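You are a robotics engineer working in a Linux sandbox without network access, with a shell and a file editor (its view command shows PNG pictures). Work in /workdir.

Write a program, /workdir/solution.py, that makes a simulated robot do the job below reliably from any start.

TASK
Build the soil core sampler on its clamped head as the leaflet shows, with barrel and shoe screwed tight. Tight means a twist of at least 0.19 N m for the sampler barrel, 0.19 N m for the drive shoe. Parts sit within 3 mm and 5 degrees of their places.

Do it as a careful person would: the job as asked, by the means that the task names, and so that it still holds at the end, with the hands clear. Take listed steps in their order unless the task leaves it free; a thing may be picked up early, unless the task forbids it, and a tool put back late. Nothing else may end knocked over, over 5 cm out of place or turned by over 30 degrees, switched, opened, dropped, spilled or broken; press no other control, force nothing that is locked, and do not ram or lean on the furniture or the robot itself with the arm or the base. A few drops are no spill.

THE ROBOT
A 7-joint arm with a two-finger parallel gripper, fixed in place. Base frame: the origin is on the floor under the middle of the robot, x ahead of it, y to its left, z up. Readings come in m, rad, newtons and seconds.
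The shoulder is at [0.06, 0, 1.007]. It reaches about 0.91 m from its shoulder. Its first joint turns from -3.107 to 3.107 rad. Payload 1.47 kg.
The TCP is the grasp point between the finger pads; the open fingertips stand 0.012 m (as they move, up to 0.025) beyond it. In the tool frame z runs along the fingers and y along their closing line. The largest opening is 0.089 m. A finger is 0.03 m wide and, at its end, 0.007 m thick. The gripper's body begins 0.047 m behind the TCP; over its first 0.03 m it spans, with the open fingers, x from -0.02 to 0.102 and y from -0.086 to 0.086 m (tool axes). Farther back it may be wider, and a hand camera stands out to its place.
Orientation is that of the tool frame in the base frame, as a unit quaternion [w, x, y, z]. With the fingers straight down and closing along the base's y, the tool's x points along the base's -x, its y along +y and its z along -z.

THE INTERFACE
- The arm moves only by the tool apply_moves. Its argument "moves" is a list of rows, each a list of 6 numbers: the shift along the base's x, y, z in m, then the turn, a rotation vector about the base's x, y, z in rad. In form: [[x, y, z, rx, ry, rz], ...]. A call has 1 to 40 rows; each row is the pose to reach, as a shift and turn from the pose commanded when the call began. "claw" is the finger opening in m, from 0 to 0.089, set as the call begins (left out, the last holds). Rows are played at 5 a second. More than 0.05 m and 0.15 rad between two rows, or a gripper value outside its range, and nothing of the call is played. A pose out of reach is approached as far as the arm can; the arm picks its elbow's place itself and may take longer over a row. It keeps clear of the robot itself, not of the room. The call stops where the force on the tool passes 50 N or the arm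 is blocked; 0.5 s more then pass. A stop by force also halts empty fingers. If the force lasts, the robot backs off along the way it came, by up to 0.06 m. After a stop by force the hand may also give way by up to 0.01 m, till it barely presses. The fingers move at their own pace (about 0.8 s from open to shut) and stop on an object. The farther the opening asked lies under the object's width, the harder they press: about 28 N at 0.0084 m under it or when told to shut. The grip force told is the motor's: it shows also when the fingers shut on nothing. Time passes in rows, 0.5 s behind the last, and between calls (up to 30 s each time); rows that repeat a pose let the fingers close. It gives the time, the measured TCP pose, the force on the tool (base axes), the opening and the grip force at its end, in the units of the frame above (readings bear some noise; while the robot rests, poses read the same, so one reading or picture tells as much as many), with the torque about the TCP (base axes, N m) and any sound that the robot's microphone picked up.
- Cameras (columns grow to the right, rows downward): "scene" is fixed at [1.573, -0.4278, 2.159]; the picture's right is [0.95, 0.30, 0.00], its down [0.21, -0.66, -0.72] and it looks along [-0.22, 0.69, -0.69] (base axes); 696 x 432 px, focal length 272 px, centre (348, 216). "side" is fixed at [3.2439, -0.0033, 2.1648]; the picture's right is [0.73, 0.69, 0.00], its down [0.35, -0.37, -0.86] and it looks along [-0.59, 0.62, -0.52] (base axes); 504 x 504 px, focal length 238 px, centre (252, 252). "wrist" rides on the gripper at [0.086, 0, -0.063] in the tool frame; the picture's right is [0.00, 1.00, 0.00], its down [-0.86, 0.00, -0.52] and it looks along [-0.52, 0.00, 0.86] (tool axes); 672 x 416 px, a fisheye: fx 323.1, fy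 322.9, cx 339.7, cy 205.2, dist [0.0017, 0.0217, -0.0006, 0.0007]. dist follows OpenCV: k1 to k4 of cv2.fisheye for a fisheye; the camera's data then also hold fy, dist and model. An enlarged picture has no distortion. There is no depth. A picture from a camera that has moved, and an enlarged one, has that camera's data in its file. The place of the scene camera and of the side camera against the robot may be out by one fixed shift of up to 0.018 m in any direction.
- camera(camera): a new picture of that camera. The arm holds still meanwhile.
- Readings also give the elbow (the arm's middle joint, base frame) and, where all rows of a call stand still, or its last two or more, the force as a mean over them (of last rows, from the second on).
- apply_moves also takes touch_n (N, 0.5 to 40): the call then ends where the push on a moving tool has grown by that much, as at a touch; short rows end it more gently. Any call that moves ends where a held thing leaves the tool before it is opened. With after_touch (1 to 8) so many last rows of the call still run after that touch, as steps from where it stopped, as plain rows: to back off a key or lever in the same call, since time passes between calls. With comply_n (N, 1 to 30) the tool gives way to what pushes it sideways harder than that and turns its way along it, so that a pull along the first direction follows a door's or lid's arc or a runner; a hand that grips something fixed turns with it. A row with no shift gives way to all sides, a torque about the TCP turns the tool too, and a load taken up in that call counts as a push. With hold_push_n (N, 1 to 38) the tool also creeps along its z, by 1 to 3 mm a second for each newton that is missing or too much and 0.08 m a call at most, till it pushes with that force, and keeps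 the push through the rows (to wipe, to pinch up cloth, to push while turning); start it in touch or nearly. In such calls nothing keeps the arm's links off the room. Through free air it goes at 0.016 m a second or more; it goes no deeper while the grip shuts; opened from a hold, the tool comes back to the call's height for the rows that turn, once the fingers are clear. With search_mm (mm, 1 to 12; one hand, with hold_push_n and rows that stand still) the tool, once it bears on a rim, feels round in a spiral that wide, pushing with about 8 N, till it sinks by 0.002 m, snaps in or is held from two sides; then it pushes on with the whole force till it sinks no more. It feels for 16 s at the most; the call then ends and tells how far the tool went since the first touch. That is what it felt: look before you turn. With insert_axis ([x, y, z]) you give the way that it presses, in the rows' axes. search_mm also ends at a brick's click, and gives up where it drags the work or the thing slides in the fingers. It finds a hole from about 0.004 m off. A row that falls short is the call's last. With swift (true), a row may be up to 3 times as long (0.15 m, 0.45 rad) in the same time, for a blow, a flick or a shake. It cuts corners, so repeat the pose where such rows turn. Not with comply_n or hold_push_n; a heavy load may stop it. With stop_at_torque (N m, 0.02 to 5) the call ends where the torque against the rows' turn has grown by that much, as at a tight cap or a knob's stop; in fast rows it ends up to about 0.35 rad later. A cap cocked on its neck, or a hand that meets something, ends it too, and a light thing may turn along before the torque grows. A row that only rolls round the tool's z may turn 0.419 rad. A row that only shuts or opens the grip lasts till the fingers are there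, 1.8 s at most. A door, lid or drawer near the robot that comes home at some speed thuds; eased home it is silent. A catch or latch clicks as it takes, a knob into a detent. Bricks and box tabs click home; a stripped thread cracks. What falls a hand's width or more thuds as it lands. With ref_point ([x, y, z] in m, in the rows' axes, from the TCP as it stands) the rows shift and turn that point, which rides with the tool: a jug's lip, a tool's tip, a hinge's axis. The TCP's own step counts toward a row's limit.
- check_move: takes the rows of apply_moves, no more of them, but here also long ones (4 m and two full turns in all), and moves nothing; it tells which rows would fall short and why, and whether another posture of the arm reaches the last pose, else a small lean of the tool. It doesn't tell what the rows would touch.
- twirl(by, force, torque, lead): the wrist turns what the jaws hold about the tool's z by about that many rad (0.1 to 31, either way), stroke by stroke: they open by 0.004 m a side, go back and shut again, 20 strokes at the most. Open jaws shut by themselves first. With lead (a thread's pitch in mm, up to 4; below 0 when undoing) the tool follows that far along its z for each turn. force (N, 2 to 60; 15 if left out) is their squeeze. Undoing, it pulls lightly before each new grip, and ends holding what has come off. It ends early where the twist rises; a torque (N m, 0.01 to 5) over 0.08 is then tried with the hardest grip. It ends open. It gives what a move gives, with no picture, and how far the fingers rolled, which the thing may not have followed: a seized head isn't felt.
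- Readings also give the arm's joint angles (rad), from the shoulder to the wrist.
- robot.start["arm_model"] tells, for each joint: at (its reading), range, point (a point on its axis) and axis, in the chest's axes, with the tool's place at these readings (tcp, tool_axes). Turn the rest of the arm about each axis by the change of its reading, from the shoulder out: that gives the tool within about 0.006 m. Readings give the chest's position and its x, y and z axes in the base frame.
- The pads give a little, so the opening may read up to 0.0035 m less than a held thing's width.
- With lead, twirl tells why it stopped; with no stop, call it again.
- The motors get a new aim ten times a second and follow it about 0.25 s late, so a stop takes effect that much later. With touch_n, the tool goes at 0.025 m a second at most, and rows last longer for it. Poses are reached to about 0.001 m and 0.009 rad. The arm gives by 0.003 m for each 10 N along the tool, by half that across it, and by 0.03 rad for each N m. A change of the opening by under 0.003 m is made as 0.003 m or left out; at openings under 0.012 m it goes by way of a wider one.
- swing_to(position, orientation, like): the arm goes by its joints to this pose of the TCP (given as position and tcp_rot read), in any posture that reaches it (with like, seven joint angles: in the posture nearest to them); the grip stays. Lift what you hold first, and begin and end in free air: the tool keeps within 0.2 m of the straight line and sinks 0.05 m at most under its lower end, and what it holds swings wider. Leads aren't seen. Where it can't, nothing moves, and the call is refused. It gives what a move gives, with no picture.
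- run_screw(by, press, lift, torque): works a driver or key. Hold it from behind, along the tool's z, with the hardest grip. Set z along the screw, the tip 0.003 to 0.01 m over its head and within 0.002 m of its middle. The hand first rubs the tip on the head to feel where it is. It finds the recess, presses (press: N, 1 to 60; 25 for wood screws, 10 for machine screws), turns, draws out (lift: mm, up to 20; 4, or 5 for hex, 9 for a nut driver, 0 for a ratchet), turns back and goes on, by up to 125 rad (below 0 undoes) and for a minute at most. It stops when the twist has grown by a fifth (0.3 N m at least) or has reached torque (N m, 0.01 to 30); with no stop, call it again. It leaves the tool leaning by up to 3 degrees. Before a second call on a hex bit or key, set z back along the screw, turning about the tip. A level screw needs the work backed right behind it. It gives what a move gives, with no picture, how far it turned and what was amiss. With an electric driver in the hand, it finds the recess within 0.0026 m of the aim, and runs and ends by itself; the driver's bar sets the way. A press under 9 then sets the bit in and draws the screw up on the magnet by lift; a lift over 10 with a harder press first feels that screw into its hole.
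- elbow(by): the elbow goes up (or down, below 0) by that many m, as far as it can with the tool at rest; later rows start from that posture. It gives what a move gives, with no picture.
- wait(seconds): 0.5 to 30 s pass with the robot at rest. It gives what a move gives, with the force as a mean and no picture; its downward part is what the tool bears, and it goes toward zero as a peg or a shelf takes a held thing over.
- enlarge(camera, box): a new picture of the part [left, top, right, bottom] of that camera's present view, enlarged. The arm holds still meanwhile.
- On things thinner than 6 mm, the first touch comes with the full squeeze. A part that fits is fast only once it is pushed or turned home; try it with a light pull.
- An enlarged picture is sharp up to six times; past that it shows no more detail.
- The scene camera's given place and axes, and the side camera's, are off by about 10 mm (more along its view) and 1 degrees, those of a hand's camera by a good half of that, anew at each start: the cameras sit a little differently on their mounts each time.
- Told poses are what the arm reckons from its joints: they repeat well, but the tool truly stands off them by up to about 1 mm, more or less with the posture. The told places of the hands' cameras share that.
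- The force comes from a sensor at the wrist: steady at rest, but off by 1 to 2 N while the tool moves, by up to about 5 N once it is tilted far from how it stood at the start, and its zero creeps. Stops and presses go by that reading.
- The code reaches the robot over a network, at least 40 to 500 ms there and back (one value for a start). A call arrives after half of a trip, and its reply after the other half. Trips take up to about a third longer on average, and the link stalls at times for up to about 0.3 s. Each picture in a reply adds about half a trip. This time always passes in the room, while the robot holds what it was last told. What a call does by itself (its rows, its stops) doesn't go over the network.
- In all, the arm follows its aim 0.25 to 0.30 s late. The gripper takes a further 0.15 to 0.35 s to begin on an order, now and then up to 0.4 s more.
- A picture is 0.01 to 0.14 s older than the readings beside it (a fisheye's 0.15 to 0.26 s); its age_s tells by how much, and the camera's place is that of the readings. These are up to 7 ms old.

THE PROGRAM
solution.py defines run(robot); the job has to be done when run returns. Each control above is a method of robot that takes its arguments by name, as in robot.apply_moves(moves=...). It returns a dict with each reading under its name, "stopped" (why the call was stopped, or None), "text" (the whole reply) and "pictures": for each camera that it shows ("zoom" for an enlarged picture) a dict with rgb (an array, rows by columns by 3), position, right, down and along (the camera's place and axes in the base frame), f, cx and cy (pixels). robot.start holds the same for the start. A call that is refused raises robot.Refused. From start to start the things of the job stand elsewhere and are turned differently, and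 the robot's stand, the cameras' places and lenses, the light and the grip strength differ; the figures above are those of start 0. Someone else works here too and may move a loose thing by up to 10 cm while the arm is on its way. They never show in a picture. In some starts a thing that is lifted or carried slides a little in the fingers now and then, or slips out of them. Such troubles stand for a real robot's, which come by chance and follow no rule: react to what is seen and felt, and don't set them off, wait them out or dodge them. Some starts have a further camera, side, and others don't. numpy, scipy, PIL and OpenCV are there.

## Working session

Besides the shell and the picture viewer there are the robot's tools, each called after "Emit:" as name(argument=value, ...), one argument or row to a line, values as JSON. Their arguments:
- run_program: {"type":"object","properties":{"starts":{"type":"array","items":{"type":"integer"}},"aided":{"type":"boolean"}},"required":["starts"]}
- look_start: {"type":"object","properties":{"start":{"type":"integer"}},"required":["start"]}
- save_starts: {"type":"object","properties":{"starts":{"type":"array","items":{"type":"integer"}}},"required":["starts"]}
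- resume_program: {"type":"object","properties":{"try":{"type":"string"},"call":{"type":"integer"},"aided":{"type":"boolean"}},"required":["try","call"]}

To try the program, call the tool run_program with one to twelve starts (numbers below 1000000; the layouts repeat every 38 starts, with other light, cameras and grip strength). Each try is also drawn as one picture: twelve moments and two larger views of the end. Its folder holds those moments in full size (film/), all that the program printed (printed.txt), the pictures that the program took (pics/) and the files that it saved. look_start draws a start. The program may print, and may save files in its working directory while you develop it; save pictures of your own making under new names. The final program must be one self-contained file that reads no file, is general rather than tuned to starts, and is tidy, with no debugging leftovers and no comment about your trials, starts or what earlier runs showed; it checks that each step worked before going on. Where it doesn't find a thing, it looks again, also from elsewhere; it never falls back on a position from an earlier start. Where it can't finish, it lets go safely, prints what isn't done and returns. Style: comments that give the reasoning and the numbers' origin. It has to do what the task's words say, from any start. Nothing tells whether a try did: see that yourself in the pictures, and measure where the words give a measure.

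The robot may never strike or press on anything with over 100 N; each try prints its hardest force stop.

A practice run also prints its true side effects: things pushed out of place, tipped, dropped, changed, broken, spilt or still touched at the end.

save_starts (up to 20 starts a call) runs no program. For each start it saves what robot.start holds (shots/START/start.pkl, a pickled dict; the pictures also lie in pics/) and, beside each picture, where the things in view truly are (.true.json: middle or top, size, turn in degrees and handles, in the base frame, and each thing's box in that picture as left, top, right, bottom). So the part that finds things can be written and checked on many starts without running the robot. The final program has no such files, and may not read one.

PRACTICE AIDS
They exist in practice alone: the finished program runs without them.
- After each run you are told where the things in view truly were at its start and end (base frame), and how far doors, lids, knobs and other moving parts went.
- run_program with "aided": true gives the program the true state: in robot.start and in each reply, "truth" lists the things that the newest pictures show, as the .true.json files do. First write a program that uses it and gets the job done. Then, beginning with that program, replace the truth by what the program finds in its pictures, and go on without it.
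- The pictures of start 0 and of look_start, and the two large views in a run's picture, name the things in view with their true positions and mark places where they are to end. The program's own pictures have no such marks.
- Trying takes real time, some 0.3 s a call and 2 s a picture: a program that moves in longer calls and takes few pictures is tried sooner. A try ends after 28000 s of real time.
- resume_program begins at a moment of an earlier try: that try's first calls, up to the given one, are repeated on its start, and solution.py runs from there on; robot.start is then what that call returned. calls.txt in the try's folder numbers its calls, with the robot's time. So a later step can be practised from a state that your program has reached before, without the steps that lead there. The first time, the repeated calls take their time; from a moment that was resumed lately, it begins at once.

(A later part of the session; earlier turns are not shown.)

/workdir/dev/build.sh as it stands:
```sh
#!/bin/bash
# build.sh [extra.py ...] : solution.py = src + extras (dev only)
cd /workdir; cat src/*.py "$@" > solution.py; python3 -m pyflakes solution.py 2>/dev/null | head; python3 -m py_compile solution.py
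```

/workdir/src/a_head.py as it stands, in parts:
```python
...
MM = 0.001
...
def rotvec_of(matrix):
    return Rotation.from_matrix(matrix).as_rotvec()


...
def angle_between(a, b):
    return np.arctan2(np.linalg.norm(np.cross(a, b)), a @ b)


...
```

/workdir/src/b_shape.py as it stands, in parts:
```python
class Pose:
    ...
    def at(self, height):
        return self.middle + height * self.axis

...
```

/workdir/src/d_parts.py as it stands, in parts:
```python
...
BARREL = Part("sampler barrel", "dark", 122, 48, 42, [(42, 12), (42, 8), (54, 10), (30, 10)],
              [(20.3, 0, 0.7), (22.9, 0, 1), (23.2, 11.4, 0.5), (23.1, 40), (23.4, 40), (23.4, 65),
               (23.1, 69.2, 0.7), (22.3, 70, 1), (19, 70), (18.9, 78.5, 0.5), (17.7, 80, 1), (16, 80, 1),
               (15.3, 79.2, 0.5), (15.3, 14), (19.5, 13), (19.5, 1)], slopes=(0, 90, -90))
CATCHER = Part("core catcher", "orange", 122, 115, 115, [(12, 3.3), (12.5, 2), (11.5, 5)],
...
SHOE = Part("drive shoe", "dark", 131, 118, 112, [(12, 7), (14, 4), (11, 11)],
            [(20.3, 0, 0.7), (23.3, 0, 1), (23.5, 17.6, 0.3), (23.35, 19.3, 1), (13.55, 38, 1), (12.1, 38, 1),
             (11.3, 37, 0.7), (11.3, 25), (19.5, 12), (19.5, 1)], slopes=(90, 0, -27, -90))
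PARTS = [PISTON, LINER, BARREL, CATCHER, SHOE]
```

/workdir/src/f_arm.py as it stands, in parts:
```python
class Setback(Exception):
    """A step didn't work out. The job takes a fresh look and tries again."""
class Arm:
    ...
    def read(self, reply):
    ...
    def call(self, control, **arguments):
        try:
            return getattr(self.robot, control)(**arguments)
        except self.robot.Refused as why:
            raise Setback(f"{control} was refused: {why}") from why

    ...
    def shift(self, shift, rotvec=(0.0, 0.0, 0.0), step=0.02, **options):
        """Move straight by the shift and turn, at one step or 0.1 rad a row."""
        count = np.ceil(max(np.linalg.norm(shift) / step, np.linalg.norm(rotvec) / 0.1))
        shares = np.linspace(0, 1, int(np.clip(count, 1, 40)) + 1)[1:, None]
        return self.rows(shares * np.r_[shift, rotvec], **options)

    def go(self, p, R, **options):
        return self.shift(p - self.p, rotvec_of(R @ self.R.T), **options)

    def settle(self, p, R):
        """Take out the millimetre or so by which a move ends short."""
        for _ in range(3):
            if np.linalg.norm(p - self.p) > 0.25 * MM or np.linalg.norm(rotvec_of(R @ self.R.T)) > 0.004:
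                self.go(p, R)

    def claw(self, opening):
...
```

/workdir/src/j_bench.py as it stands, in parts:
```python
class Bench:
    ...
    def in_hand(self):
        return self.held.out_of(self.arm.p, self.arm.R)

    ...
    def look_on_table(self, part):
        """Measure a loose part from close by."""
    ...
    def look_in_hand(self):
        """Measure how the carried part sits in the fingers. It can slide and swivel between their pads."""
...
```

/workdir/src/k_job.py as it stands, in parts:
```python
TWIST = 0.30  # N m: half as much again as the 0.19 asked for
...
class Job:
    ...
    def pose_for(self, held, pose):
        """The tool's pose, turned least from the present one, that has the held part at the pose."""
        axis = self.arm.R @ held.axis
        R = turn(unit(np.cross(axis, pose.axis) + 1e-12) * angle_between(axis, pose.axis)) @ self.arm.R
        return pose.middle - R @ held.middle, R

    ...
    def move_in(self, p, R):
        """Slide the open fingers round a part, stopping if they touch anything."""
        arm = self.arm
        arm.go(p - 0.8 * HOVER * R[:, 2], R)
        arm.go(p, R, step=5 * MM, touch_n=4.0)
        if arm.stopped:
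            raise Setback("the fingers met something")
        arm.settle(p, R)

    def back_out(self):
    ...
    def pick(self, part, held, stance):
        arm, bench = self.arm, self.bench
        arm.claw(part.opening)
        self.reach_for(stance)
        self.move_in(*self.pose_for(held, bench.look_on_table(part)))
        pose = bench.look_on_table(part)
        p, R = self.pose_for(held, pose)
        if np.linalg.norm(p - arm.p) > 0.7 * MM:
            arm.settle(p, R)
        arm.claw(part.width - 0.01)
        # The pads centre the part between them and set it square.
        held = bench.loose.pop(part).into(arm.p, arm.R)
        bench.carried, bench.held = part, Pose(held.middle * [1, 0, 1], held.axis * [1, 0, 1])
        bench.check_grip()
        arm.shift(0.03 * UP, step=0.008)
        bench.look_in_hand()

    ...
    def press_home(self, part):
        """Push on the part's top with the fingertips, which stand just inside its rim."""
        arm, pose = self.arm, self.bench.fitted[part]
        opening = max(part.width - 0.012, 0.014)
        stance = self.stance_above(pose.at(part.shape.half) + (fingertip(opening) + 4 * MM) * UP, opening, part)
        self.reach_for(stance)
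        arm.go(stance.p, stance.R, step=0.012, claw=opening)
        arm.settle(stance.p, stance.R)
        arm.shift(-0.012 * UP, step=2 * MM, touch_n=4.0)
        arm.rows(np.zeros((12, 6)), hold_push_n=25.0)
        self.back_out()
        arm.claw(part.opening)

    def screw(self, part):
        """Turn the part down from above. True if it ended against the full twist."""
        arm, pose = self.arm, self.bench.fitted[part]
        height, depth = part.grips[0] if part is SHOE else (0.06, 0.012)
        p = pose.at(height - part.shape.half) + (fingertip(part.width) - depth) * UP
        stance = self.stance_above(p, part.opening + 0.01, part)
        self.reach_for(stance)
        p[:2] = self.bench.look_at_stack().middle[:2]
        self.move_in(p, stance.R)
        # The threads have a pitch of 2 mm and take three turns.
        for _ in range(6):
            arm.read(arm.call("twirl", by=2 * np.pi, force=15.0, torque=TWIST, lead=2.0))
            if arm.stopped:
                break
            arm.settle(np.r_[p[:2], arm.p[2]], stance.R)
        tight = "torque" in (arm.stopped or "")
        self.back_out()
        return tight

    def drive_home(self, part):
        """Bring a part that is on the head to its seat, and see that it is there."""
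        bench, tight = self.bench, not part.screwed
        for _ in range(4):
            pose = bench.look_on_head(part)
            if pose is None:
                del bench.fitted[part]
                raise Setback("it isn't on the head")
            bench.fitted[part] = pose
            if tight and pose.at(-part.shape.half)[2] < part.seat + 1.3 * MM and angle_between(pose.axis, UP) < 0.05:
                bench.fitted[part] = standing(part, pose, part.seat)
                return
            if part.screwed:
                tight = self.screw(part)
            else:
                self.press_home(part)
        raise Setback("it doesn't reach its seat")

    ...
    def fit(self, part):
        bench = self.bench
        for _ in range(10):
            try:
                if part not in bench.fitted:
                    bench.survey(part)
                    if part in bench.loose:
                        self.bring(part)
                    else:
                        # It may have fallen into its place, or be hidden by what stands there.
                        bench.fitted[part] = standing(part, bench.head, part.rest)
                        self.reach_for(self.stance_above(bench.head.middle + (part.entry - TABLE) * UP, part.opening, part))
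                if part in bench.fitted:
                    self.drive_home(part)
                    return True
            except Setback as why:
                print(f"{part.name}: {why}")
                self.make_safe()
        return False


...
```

View /tmp/m.png

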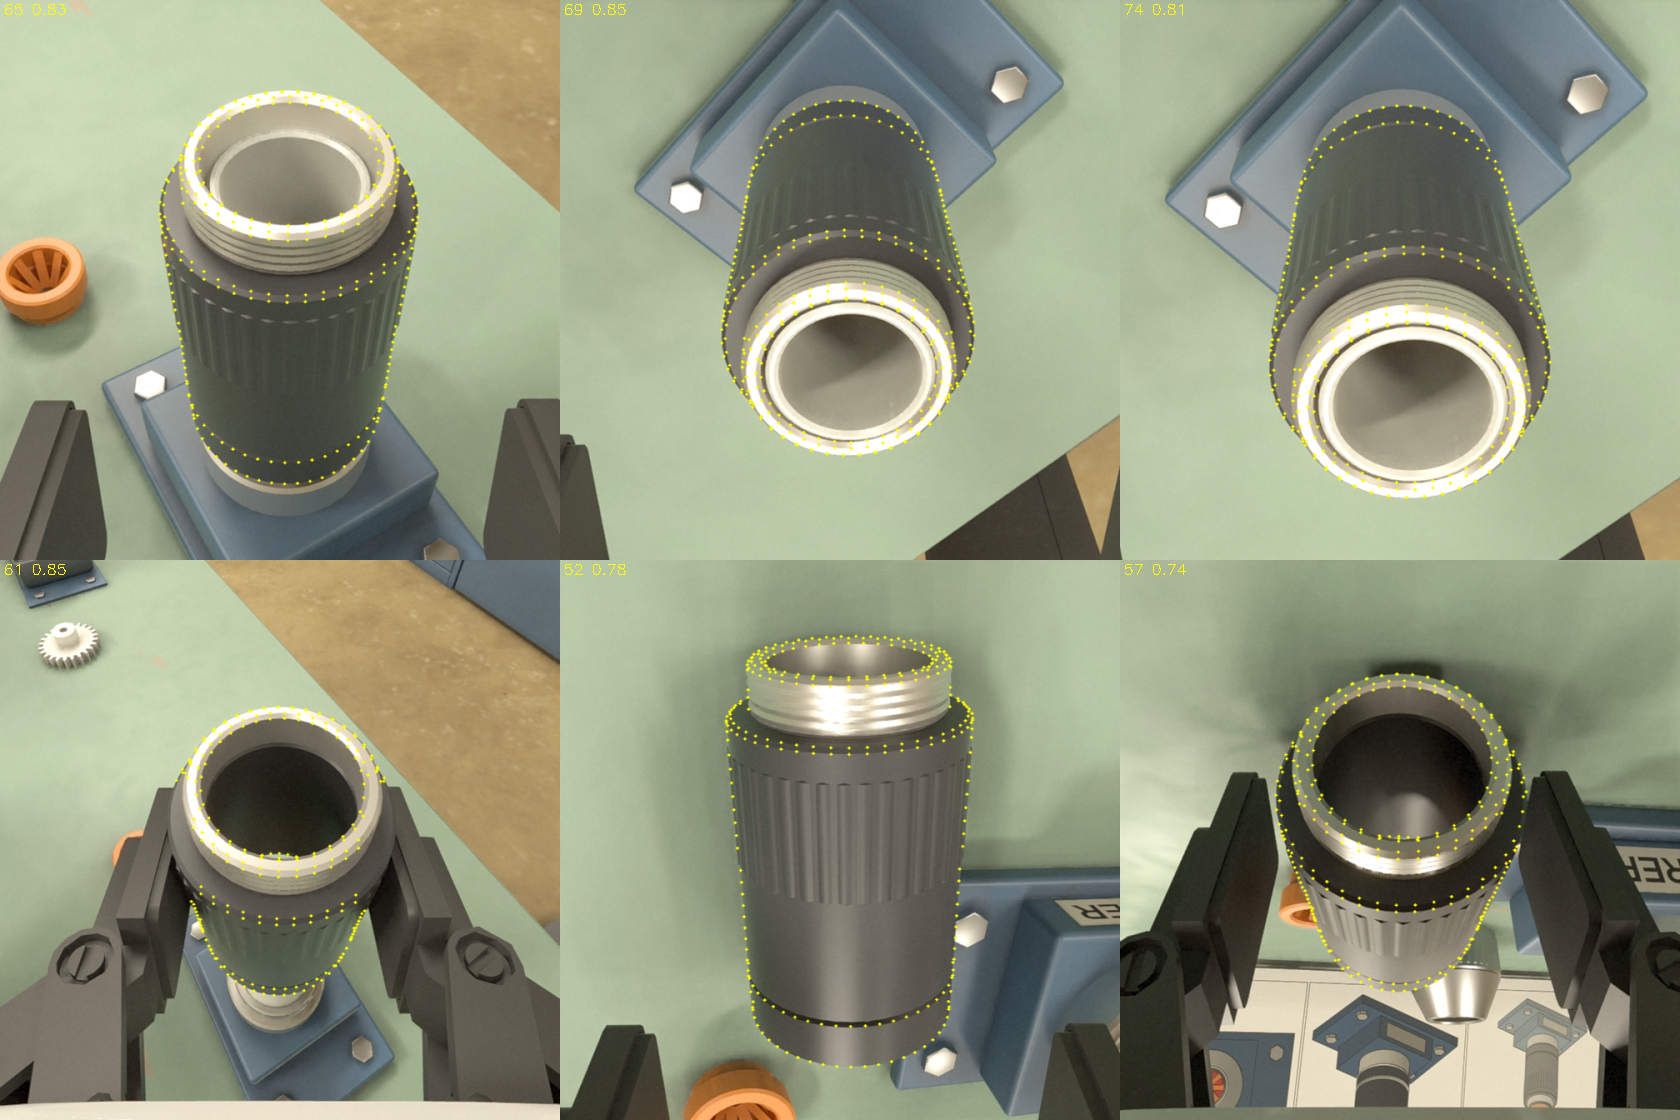

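```bash
cd /workdir && awk -F'[][ ]+' '$2>=100 && $2<=150' runs/015_start52/log.txt | grep -v "swing travel" | cut -c1-260 | head -70
```

```text
[100  122.1] apply settle<line_up<put_on {'n': 1, 'd': [-0.2, 0.2, -0.5, 0.9, 0.3, 8.6]} p [0.5904, 0.1587, 0.8419] F [0.0, -0.2, 0.2] T [0.03, 0.0, 0.01] w 0.0248
[101  122.1] fit pic35 look_in_hand<line_up<put_on ejector piston sup 0.95 [0.591  0.159  0.8142] [-0.003 -0.001  1.   ] moved [ 0. -0. -0.] n 111 true-err [ 1.  -1.   0.2] tilt 1
[101  122.1] look_in_hand slant -0.3 mid [-0.4  0.3 27.8] cpu 0.1
[102  123.5] apply line_up<put_on<bring {'n': 1, 'd': [0.9, 0.2, 0.3, -0.5, 2.6, 0.0]} p [0.5921, 0.1588, 0.8432] F [-0.1, 0.0, 0.3] T [0.0, -0.01, 0.0] w 0.0248
[103  124.5] apply settle<line_up<put_on {'n': 1, 'd': [-0.8, 0.1, -1.0, 0.7, -6.4, -2.7]} p [0.5907, 0.1588, 0.8418] F [0.1, -0.4, 0.3] T [0.06, 0.01, 0.0] w 0.0248
[104  125.4] apply settle<line_up<put_on {'n': 1, 'd': [0.6, 0.1, 0.4, 1.2, 0.8, -2.7]} p [0.592, 0.1587, 0.842] F [-0.2, -0.2, 0.1] T [0.02, -0.03, 0.0] w 0.0248
[105  126.4] apply settle<line_up<put_on {'n': 1, 'd': [-0.7, 0.2, 0.2, 1.2, 0.8, -2.7]} p [0.5908, 0.1588, 0.8415] F [-0.3, 0.0, -0.2] T [0.0, -0.05, 0.0] w 0.0248
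[106  126.4] fit pic36 look_in_hand<line_up<put_on ejector piston sup 0.92 [0.5914 0.159  0.8139] [-0.002 -0.     1.   ] moved [-0. -0. -0.] n 111 true-err [ 1.4 -1.  -0.1] tilt 1
[106  126.4] look_in_hand slant -0.3 mid [-0.4  0.3 27.8] cpu 0.1
[107  129.8] apply put_on<bring<fit {'n': 11, 'd': [-0.0, -0.0, -20.9, 0.0, 0.0, 0.0], 'touch_n': 4.0} p [0.5911, 0.1588, 0.8221] F [-0.4, -0.1, 1.3] T [-0.03, -0.03, 0.01] w 0.0248
[108  132.1] apply put_on<bring<fit {'n': 8, 'd': [0.0, 0.0, 0.0, 0.0, 0.0, 0.0], 'hold_push_n': 10.0, 'insert_axis': [0.0, 0.0, -1.0]} p [0.5911, 0.1589, 0.8221] F [-4.7, -1.4, 9.7] T [-0.06, 0.07, 0.01] w 0.0248
[109  133.1] apply let_go<put_on<bring {'n': 1, 'd': [0.0, 0.0, 2.3, 0.0, 0.0, 0.0]} p [0.5912, 0.1589, 0.8221] F [-2.8, -0.8, 6.2] T [-0.05, 0.01, 0.0] w 0.0248
[110  135.3] apply claw<let_go<put_on {'n': 2, 'd': [0.0, 0.0, 0.0, 0.0, 0.0, 0.0], 'claw': 0.0388} p [0.591, 0.1588, 0.8221] F [-0.2, -0.1, 0.4] T [0.01, -0.03, 0.0] w 0.0384
[111  137.1] apply back_out<let_go<put_on {'n': 5, 'd': [-0.1, -0.2, 60.0, 0.0, 0.0, 0.0]} p [0.5908, 0.1589, 0.879] F [0.2, -0.2, 0.1] T [0.03, 0.03, 0.0] w 0.0384
[112  137.1] fit pic37 look_on_head<drive_home<fit ejector piston sup 0.92 [0.5918 0.1594 0.7949] [-0.001 -0.002  1.   ] moved [-0.1 -0.2 -0.2] n 117 true-err [1.8 0.4 0.9] tilt 0
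[112  137.1] PRINT ejector piston: in place
[113  139.0] swing swing<travel<survey {} p [0.5217, 0.2113, 0.9654] F [0.3, 0.3, 0.4] T [-0.05, 0.04, -0.01] w 0.0384 q [0.389, -0.051, 0.038, 2.192, 0.009, 0.728, -0.391]
[114  140.4] swing swing<travel<survey {} p [0.4531, 0.2635, 1.0519] F [0.2, -0.4, 0.0] T [0.06, 0.02, 0.05] w 0.0384 q [0.585, -0.387, 0.005, 2.393, 0.002, 0.595, -0.002]
[116  143.1] swing swing<travel<survey {} p [0.4936, 0.1296, 1.0515] F [0.2, 0.1, 0.2] T [-0.02, 0.04, 0.0] w 0.0384 q [0.283, -0.464, 0.007, 2.454, 0.003, 0.609, -0.002]
[117  144.3] swing swing<travel<survey {} p [0.5334, -0.0049, 1.0524] F [-0.4, -0.3, 0.7] T [0.03, -0.01, 0.02] w 0.0384 q [-0.007, -0.391, -0.005, 2.396, 0.003, 0.588, 0.0]
[119  146.8] swing swing<travel<survey {} p [0.5815, 0.081, 1.0527] F [0.1, 0.2, -0.1] T [-0.02, 0.0, -0.02] w 0.0384 q [0.073, -0.202, 0.079, 2.227, 0.017, 0.571, 0.01]
[120  148.0] swing swing<travel<survey {} p [0.6288, 0.1698, 1.0518] F [-0.1, 0.3, 0.2] T [-0.05, -0.01, -0.02] w 0.0384 q [0.141, 0.019, 0.15, 1.99, -0.014, 0.592, 0.01]
[121  148.0] survey {'barrel': [0.615, 0.063, 0.764], 'shoe': [0.695, 0.215, 0.759], 'liner': [0.639, 0.284, 0.78], 'catcher': [0.689, 0.112, 0.748]} cpu 0.7
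[121  148.0] direct core liner cost 0.1 slant 0.0 mid [ 0.   0.  35.4] q [ 0.46  0.75 -0.    1.4  -0.    0.99  0.46] cpu 0.1
[122  150.9] apply claw<pick<bring {'n': 2, 'd': [0.0, 0.0, 0.0, 0.0, 0.0, 0.0], 'claw': 0.044} p [0.6285, 0.1701, 1.0516] F [-0.2, -0.3, -0.1] T [0.05, -0.04, 0.03] w 0.0435
[123  152.2] swing swing<travel<travel_to {} p [0.6338, 0.2264, 0.9646] F [-0.5, 0.2, 0.3] T [-0.03, -0.05, -0.01] w 0.0435 q [0.297, 0.3, 0.082, 1.752, -0.003, 0.812, 0.237]
[124  153.6] swing swing<travel<travel_to {} p [0.6385, 0.2839, 0.8753] F [0.1, 0.0, 0.1] T [0.0, 0.01, 0.0] w 0.0435 q [0.456, 0.684, 0.002, 1.335, -0.005, 1.122, 0.461]
[125  153.6] fit pic41 fit_on_table<look_on_table<pick core liner sup 0.95 [0.6382 0.2835 0.7804] [ 0.001 -0.003  1.   ] moved [ 0.5 -0.2  0.3] n 275 true-err [ 1.2 -0.5  0.4] tilt 0
[126  155.0] apply move_in<pick<bring {'n': 1, 'd': [-0.5, -1.4, -11.7, 2.9, 5.3, 0.0]} p [0.6375, 0.2817, 0.8641] F [-0.1, -0.2, 0.5] T [0.02, -0.01, 0.0] w 0.0435
[127  157.8] apply move_in<pick<bring {'n': 10, 'd': [0.4, 0.9, -48.5, -5.5, -3.5, -2.3], 'touch_n': 4.0} p [0.6382, 0.2825, 0.8151] F [0.0, -0.4, 0.4] T [0.05, -0.01, 0.01] w 0.0435
[128  158.8] apply settle<move_in<pick {'n': 1, 'd': [-0.3, 0.1, 0.5, 4.6, 2.5, -2.3]} p [0.6383, 0.2826, 0.8154] F [-0.1, -0.4, 0.3] T [0.05, -0.02, 0.01] w 0.0435
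[129  159.7] apply settle<move_in<pick {'n': 1, 'd': [-0.4, -0.0, 0.2, 4.6, 4.5, -2.3]} p [0.6374, 0.2836, 0.8156] F [0.3, 0.0, 0.3] T [-0.01, 0.05, 0.01] w 0.0435
[130  160.7] apply settle<move_in<pick {'n': 1, 'd': [0.5, -1.0, 0.0, -3.5, -5.5, 5.7]} p [0.6383, 0.2824, 0.8155] F [0.0, 0.1, 0.4] T [-0.02, -0.01, 0.0] w 0.0435
[131  160.7] fit pic42 fit_on_table<look_on_table<pick core liner sup 0.86 [0.6379 0.2833 0.7804] [ 0.003 -0.001  1.   ] moved [-0.3 -0.1 -0.1] n 275 true-err [ 0.9 -0.7  0.4] tilt 0
[132  162.7] apply claw<pick<bring {'n': 2, 'd': [0.0, 0.0, 0.0, 0.0, 0.0, 0.0], 'claw': 0.019999999999999997} p [0.6379, 0.2823, 0.8163] F [0.3, -0.2, 1.5] T [0.04, -0.02, 0.01] w 0.0301
[133  164.3] apply pick<bring<fit {'n': 4, 'd': [0.0, 0.0, 30.0, 0.0, 0.0, 0.0]} p [0.638, 0.2819, 0.8462] F [-0.2, -0.2, 0.1] T [0.03, -0.03, 0.0] w 0.0301
[134  164.3] fit pic43 look_in_hand<pick<bring core liner sup 0.81 [0.6382 0.2828 0.8102] [ 0.006 -0.003  1.   ] moved [-0.1 -0.2 -0. ] n 208 true-err [ 1.2 -0.2  0.2] tilt 0
[134  164.3] look_in_hand slant -0.5 mid [-0.4  0.2 36.1] cpu 0.1
[135  166.2] swing swing<travel<travel_to {} p [0.5922, 0.1584, 0.917] F [0.0, 0.1, 0.3] T [-0.02, 0.0, 0.0] w 0.0301 q [0.312, 0.321, -0.026, 1.777, 0.01, 1.037, 0.284]
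[136  166.2] fit pic44 look_in_hand<put_on<bring core liner sup 0.91 [0.5921 0.159  0.8803] [0.002 0.001 1.   ] moved [ 0. -0.  0.] n 208 true-err [ 1.1 -0.   0.3] tilt 0
[136  166.2] look_in_hand slant -0.5 mid [-0.4  0.3 36.1] cpu 0.1
[137  166.2] fit pic45 look_at_stack<put_on<bring ejector piston sup 0.96 [0.5913 0.1593 0.794 ] [0. 0. 1.] moved [-0.5 -0.2  0. ] n 100 true-err [1.3 0.3 0. ] tilt 0
[138  168.6] apply line_up<put_on<bring {'n': 4, 'd': [-1.1, 0.2, -30.5, 0.1, -1.3, 0.0]} p [0.5908, 0.1589, 0.8867] F [0.2, 0.0, 0.0] T [0.01, 0.03, 0.01] w 0.0301
[139  169.5] apply settle<line_up<put_on {'n': 1, 'd': [0.3, -0.3, -0.2, 0.7, -1.4, -0.5]} p [0.5908, 0.1591, 0.8866] F [0.2, -0.1, 0.1] T [0.01, 0.02, 0.0] w 0.0301
[140  170.5] apply settle<line_up<put_on {'n': 1, 'd': [0.3, -0.5, -0.1, 0.7, -1.4, -2.5]} p [0.5917, 0.1577, 0.8864] F [0.2, 0.1, -0.1] T [-0.01, 0.04, 0.0] w 0.0301
[141  171.5] apply settle<line_up<put_on {'n': 1, 'd': [-0.6, 0.9, 0.1, 0.7, -1.4, -0.5]} p [0.5907, 0.1592, 0.8862] F [0.0, -0.2, -0.7] T [0.04, -0.01, 0.0] w 0.0301
[142  171.5] fit pic46 look_in_hand<line_up<put_on core liner sup 0.92 [0.5916 0.1597 0.8503] [-0.008  0.001  1.   ] moved [ 0. -0. -0.] n 208 true-err [ 1.6 -0.3  0.3] tilt 1
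[142  171.5] look_in_hand slant -0.5 mid [-0.4  0.3 36.1] cpu 0.1
[143  172.9] apply line_up<put_on<bring {'n': 1, 'd': [-0.1, -0.5, -0.3, 1.2, 7.9, 0.0]} p [0.591, 0.1591, 0.8865] F [0.2, 0.2, -0.3] T [-0.04, 0.02, 0.0] w 0.0301
[144  173.8] apply settle<line_up<put_on {'n': 1, 'd': [-0.4, -0.4, -0.6, 0.9, -2.8, -0.2]} p [0.5908, 0.1579, 0.8852] F [0.0, -0.1, -0.1] T [0.01, -0.01, 0.0] w 0.0301
[145  174.8] apply settle<line_up<put_on {'n': 1, 'd': [-0.2, 0.8, 0.7, 0.9, -2.8, -0.2]} p [0.5898, 0.1588, 0.8861] F [0.5, -0.1, 0.2] T [0.01, 0.07, 0.01] w 0.0301
[146  175.8] apply settle<line_up<put_on {'n': 1, 'd': [0.8, -0.1, -0.2, -7.1, -2.8, -0.3]} p [0.5907, 0.159, 0.886] F [-0.6, -0.4, 0.0] T [0.06, -0.09, 0.01] w 0.0301
[147  175.8] fit pic47 look_in_hand<line_up<put_on core liner sup 0.91 [0.5916 0.1596 0.85  ] [-0.008  0.001  1.   ] moved [-0. -0. -0.] n 208 true-err [ 1.6 -0.4 -0. ] tilt 1
[147  175.8] look_in_hand slant -0.5 mid [-0.4  0.3 36.1] cpu 0.1
[148  178.2] apply put_on<bring<fit {'n': 15, 'd': [-0.0, -0.0, -29.0, 0.0, 0.0, 0.0], 'touch_n': 4.0} p [0.5907, 0.1591, 0.8799] F [0.0, -0.4, 0.0] T [0.05, 0.0, 0.0] w 0.0301 stopped in row 6: the force on the tool changed by as much as was asked; the comman
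[149  180.6] apply put_on<bring<fit {'n': 8, 'd': [0.0, 0.0, 0.0, 0.0, 0.0, 0.0], 'hold_push_n': 10.0, 'insert_axis': [0.0, 0.0, -1.0]} p [0.591, 0.1587, 0.8582] F [-1.7, -2.1, 4.3] T [-0.05, 0.1, 0.0] w 0.0301
[150  181.5] apply let_go<put_on<bring {'n': 1, 'd': [0.0, 0.0, 0.7, 0.0, 0.0, 0.0]} p [0.5911, 0.1587, 0.8582] F [-1.8, -2.2, 4.4] T [-0.06, 0.08, 0.0] w 0.0301
```

```bash
cd /workdir && python3 - <<'E'
import re
def sub(path,a,b):
    s=open(path).read(); assert s.count(a)==1,(path,a,s.count(a)); open(path,'w').write(s.replace(a,b))
sub('src/d_parts.py','''              [(20.3, 0, 0.7), (22.9, 0, 1), (23.2, 11.4, 0.5), (23.1, 40), (23.4, 40), (23.4, 65),
               (23.1, 69.2, 0.7), (22.3, 70, 1), (19, 70), (18.9, 78.5, 0.5), (17.7, 80, 1), (16, 80, 1),
               (15.3, 79.2, 0.5), (15.3, 14), (19.5, 13), (19.5, 1)], slopes=(0, 90, -90))''',
'''              [(20.1, 0, 0.7), (23.45, 0, 1), (23.65, 11.4, 0.5), (23.5, 12), (23.5, 40), (23.9, 40), (23.9, 65),
               (23.5, 69.2, 0.7), (22.7, 70, 1), (19.2, 70), (19.2, 78.2), (18.8, 79.2, 0.5), (18, 80, 1),
               (16.3, 80, 1), (15.5, 79.2, 0.7), (15.5, 14), (19.5, 13), (19.5, 1)], slopes=(0, 90, -90))''')
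sub('src/d_parts.py','''[(20.3, 0, 0.7), (23.3, 0, 1), (23.5, 17.6, 0.3), (23.35, 19.3, 1), (13.55, 38, 1), (12.1, 38, 1),
             (11.3, 37, 0.7), (11.3, 25)''','''[(20.1, 0, 0.7), (23.5, 0, 1), (23.8, 17.6, 0.3), (23.5, 19.3, 1), (13.7, 38, 1), (12.2, 38, 1),
             (11.4, 37, 0.7), (11.4, 25)''')
sub('src/f_arm.py','''    def settle(self, p, R):
        """Take out the millimetre or so by which a move ends short."""
        for _ in range(3):
            if np.linalg.norm(p - self.p) > 0.25 * MM or np.linalg.norm(rotvec_of(R @ self.R.T)) > 0.004:
                self.go(p, R)
''','''    def settle(self, target, point=np.zeros(3), within=0.6 * MM):
        """Bring a point that rides with the tool to the target.

        Moves end up to a millimetre off, and the joints stick and jump in short
        ones. So each try takes out only part of the miss, and a near miss is kept.
        """
        for _ in range(6):
            miss = target - self.p - self.R @ point
            if np.linalg.norm(miss * [1, 1, 0.5]) < within:
                return
            self.shift(0.7 * miss)
''')
sub('src/k_job.py','''            raise Setback("the fingers met something")
        arm.settle(p, R)
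''','''            raise Setback("the fingers met something")
''')
sub('src/k_job.py','''        pose = bench.look_on_table(part)
        p, R = self.pose_for(held, pose)
        if np.linalg.norm(p - arm.p) > 0.7 * MM:
            arm.settle(p, R)
''','''        arm.settle(bench.look_on_table(part).middle, held.middle)
''')
sub('src/k_job.py','''        arm, bench = self.arm, self.bench
        for _ in range(4):
            p, R = self.pose_for(bench.held, pose)
            arm.go(p, R, step=0.01)
            arm.settle(p, R)
            bench.look_in_hand()
            now = bench.in_hand()
            if np.linalg.norm(now.middle - pose.middle) < 0.5 * MM and angle_between(now.axis, pose.axis) < 0.015:
                return
''','''        arm, bench, foot = self.arm, self.bench, -self.bench.carried.shape.half
        for _ in range(4):
            held = bench.held
            arm.go(*self.pose_for(held, pose), step=0.01)
            arm.settle(pose.at(foot), held.at(foot), 0.4 * MM)
            bench.look_in_hand()
            if np.linalg.norm(bench.held.at(foot) - held.at(foot)) < 0.5 * MM:
                return
''')
sub('src/k_job.py','''        arm.settle(stance.p, stance.R)
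        arm.shift(-0.012''','''        arm.settle(stance.p)
        arm.shift(-0.012''')
sub('src/k_job.py','''            arm.read(arm.call("twirl", by=2 * np.pi, force=15.0, torque=TWIST, lead=2.0))
            if arm.stopped:
                break
            arm.settle(np.r_[p[:2], arm.p[2]], stance.R)
''','''            arm.settle(np.r_[p[:2], arm.p[2]])
            arm.read(arm.call("twirl", by=2 * np.pi, force=15.0, torque=TWIST, lead=2.0))
            if arm.stopped:
                break
''')
sub('src/k_job.py',"part.seat + 1.3 * MM and","part.seat + 1.8 * MM and")
sub('src/k_job.py',"        for _ in range(10):\n            try:\n                if part not in bench.fitted:","        for _ in range(6):\n            try:\n                if part not in bench.fitted:")
E
dev/build.sh dev/hooks.py
```

```text
(no output)
```

Emit:
run_program(
  starts=[52,71,53,61],
  aided=true,
)

```text
start 52: the program ran to its end; ended at 521 s after 304 calls; force stops 0; side effects: none; picture: runs/016_start52/film.png
truly, at the start (base frame, m): ejector piston middle [0.546, 0.33, 0.752], turned -129.0 degrees; core liner middle [0.637, 0.284, 0.78], turned -21.0 degrees; core catcher middle [0.688, 0.113, 0.748], turned -104.0 degrees; sampler barrel middle [0.614, 0.064, 0.763], turned -128.0 degrees; drive shoe middle [0.694, 0.215, 0.759], turned -59.0 degrees; leaflet middle [0.799, 0.35, 0.873], turned -49.0 degrees
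truly, at the end (base frame, m): ejector piston middle [0.59, 0.159, 0.794], turned -118.0 degrees; core liner middle [0.59, 0.159, 0.822], turned 3.0 degrees; core catcher middle [0.688, 0.113, 0.748], turned -104.0 degrees; sampler barrel middle [0.178, 0.097, 0.069], turned -91.0 degrees; drive shoe middle [0.694, 0.215, 0.759], turned -59.0 degrees; leaflet middle [0.799, 0.35, 0.873], turned -49.0 degrees
[67] ejector piston: in place
[101] core liner: in place
[126] sampler barrel: it has left the fingers
[161] sampler barrel: it isn't on the head
[193] sampler barrel: the fingers can't get at it
[229] sampler barrel: it isn't on the head
[265] sampler barrel: it isn't on the head
[301] sampler barrel: it isn't on the head
[304] Not done: sampler barrel, core catcher, drive shoe
t=520.9 calls=304 pics=109 cpu=171

start 71: the program ran to its end; ended at 527 s after 250 calls; force stops 0; side effects: none; picture: runs/016_start71/film.png
truly, at the start (base frame, m): ejector piston middle [0.681, 0.287, 0.752], turned -110.0 degrees; core liner middle [0.51, 0.404, 0.78], turned -68.0 degrees; core catcher middle [0.595, 0.419, 0.748], turned -81.0 degrees; sampler barrel middle [0.801, 0.167, 0.763], turned -81.0 degrees; drive shoe middle [0.577, 0.332, 0.759], turned -167.0 degrees
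truly, at the end (base frame, m): core liner middle [0.626, 0.265, 0.822], turned -83.0 degrees; core catcher middle [0.626, 0.265, 0.863], turned -97.0 degrees; sampler barrel middle [0.626, 0.265, 0.822], turned -90.0 degrees; drive shoe middle [0.626, 0.265, 0.871], turned 167.0 degrees
[77] ejector piston: in place
[117] core liner: in place
[164] sampler barrel: in place
[198] core catcher: in place
[248] drive shoe: in place
t=527.4 calls=250 pics=75 cpu=36

start 53: the program ran to its end; ended at 30 s after 29 calls; force stops 0; side effects: none; picture: runs/016_start53/film.png
truly, at the start (base frame, m): ejector piston middle [0.444, 0.266, 0.752], turned -145.0 degrees; core liner middle [0.363, 0.306, 0.78], turned -164.0 degrees; core catcher middle [0.493, 0.396, 0.748], turned -27.0 degrees; sampler barrel middle [0.691, 0.287, 0.763], turned 100.0 degrees; drive shoe middle [0.779, 0.234, 0.759], turned -121.0 degrees
truly, at the end (base frame, m): ejector piston middle [0.444, 0.266, 0.752], turned -145.0 degrees; core liner middle [0.363, 0.306, 0.78], turned -164.0 degrees; core catcher middle [0.493, 0.396, 0.748], turned -27.0 degrees; sampler barrel middle [0.691, 0.287, 0.763], turned 100.0 degrees; drive shoe middle [0.779, 0.234, 0.759], turned -121.0 degrees; idler middle [0.764, 0.085, 0.751], turned -37.0 degrees; leaflet middle [0.743, 0.512, 0.873], turned -45.0 degrees; thumb nut middle [0.835, -0.015, 0.805], turned -45.0 degrees
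[29] Stopped: the head shows too poorly to check the camera by
[29] Not done: ejector piston, core liner, sampler barrel, core catcher, drive shoe
t=29.5 calls=29 pics=7 cpu=2

start 61: the program ran to its end; ended at 615 s after 265 calls; force stops 0; side effects: none; picture: runs/016_start61/film.png
truly, at the start (base frame, m): ejector piston middle [0.401, 0.219, 0.752], turned -67.0 degrees; core liner middle [0.592, 0.166, 0.78], turned 79.0 degrees; core catcher middle [0.666, 0.191, 0.748], turned 101.0 degrees; sampler barrel middle [0.681, -0.059, 0.763], turned 104.0 degrees; drive shoe middle [0.464, 0.242, 0.759], turned -124.0 degrees
truly, at the end (base frame, m): core liner middle [0.555, 0.124, 0.822], turned 64.0 degrees; core catcher middle [0.556, 0.124, 0.863], turned 101.0 degrees; sampler barrel middle [0.555, 0.124, 0.822], turned -127.0 degrees; drive shoe middle [0.555, 0.124, 0.871], turned -138.0 degrees; leaflet middle [0.786, 0.332, 0.873], turned -57.0 degrees
[68] ejector piston: in place
[103] core liner: in place
[117] sampler barrel: it isn't where it was
[176] sampler barrel: in place
[215] core catcher: in place
[263] drive shoe: in place
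t=615.0 calls=265 pics=76 cpu=41
```

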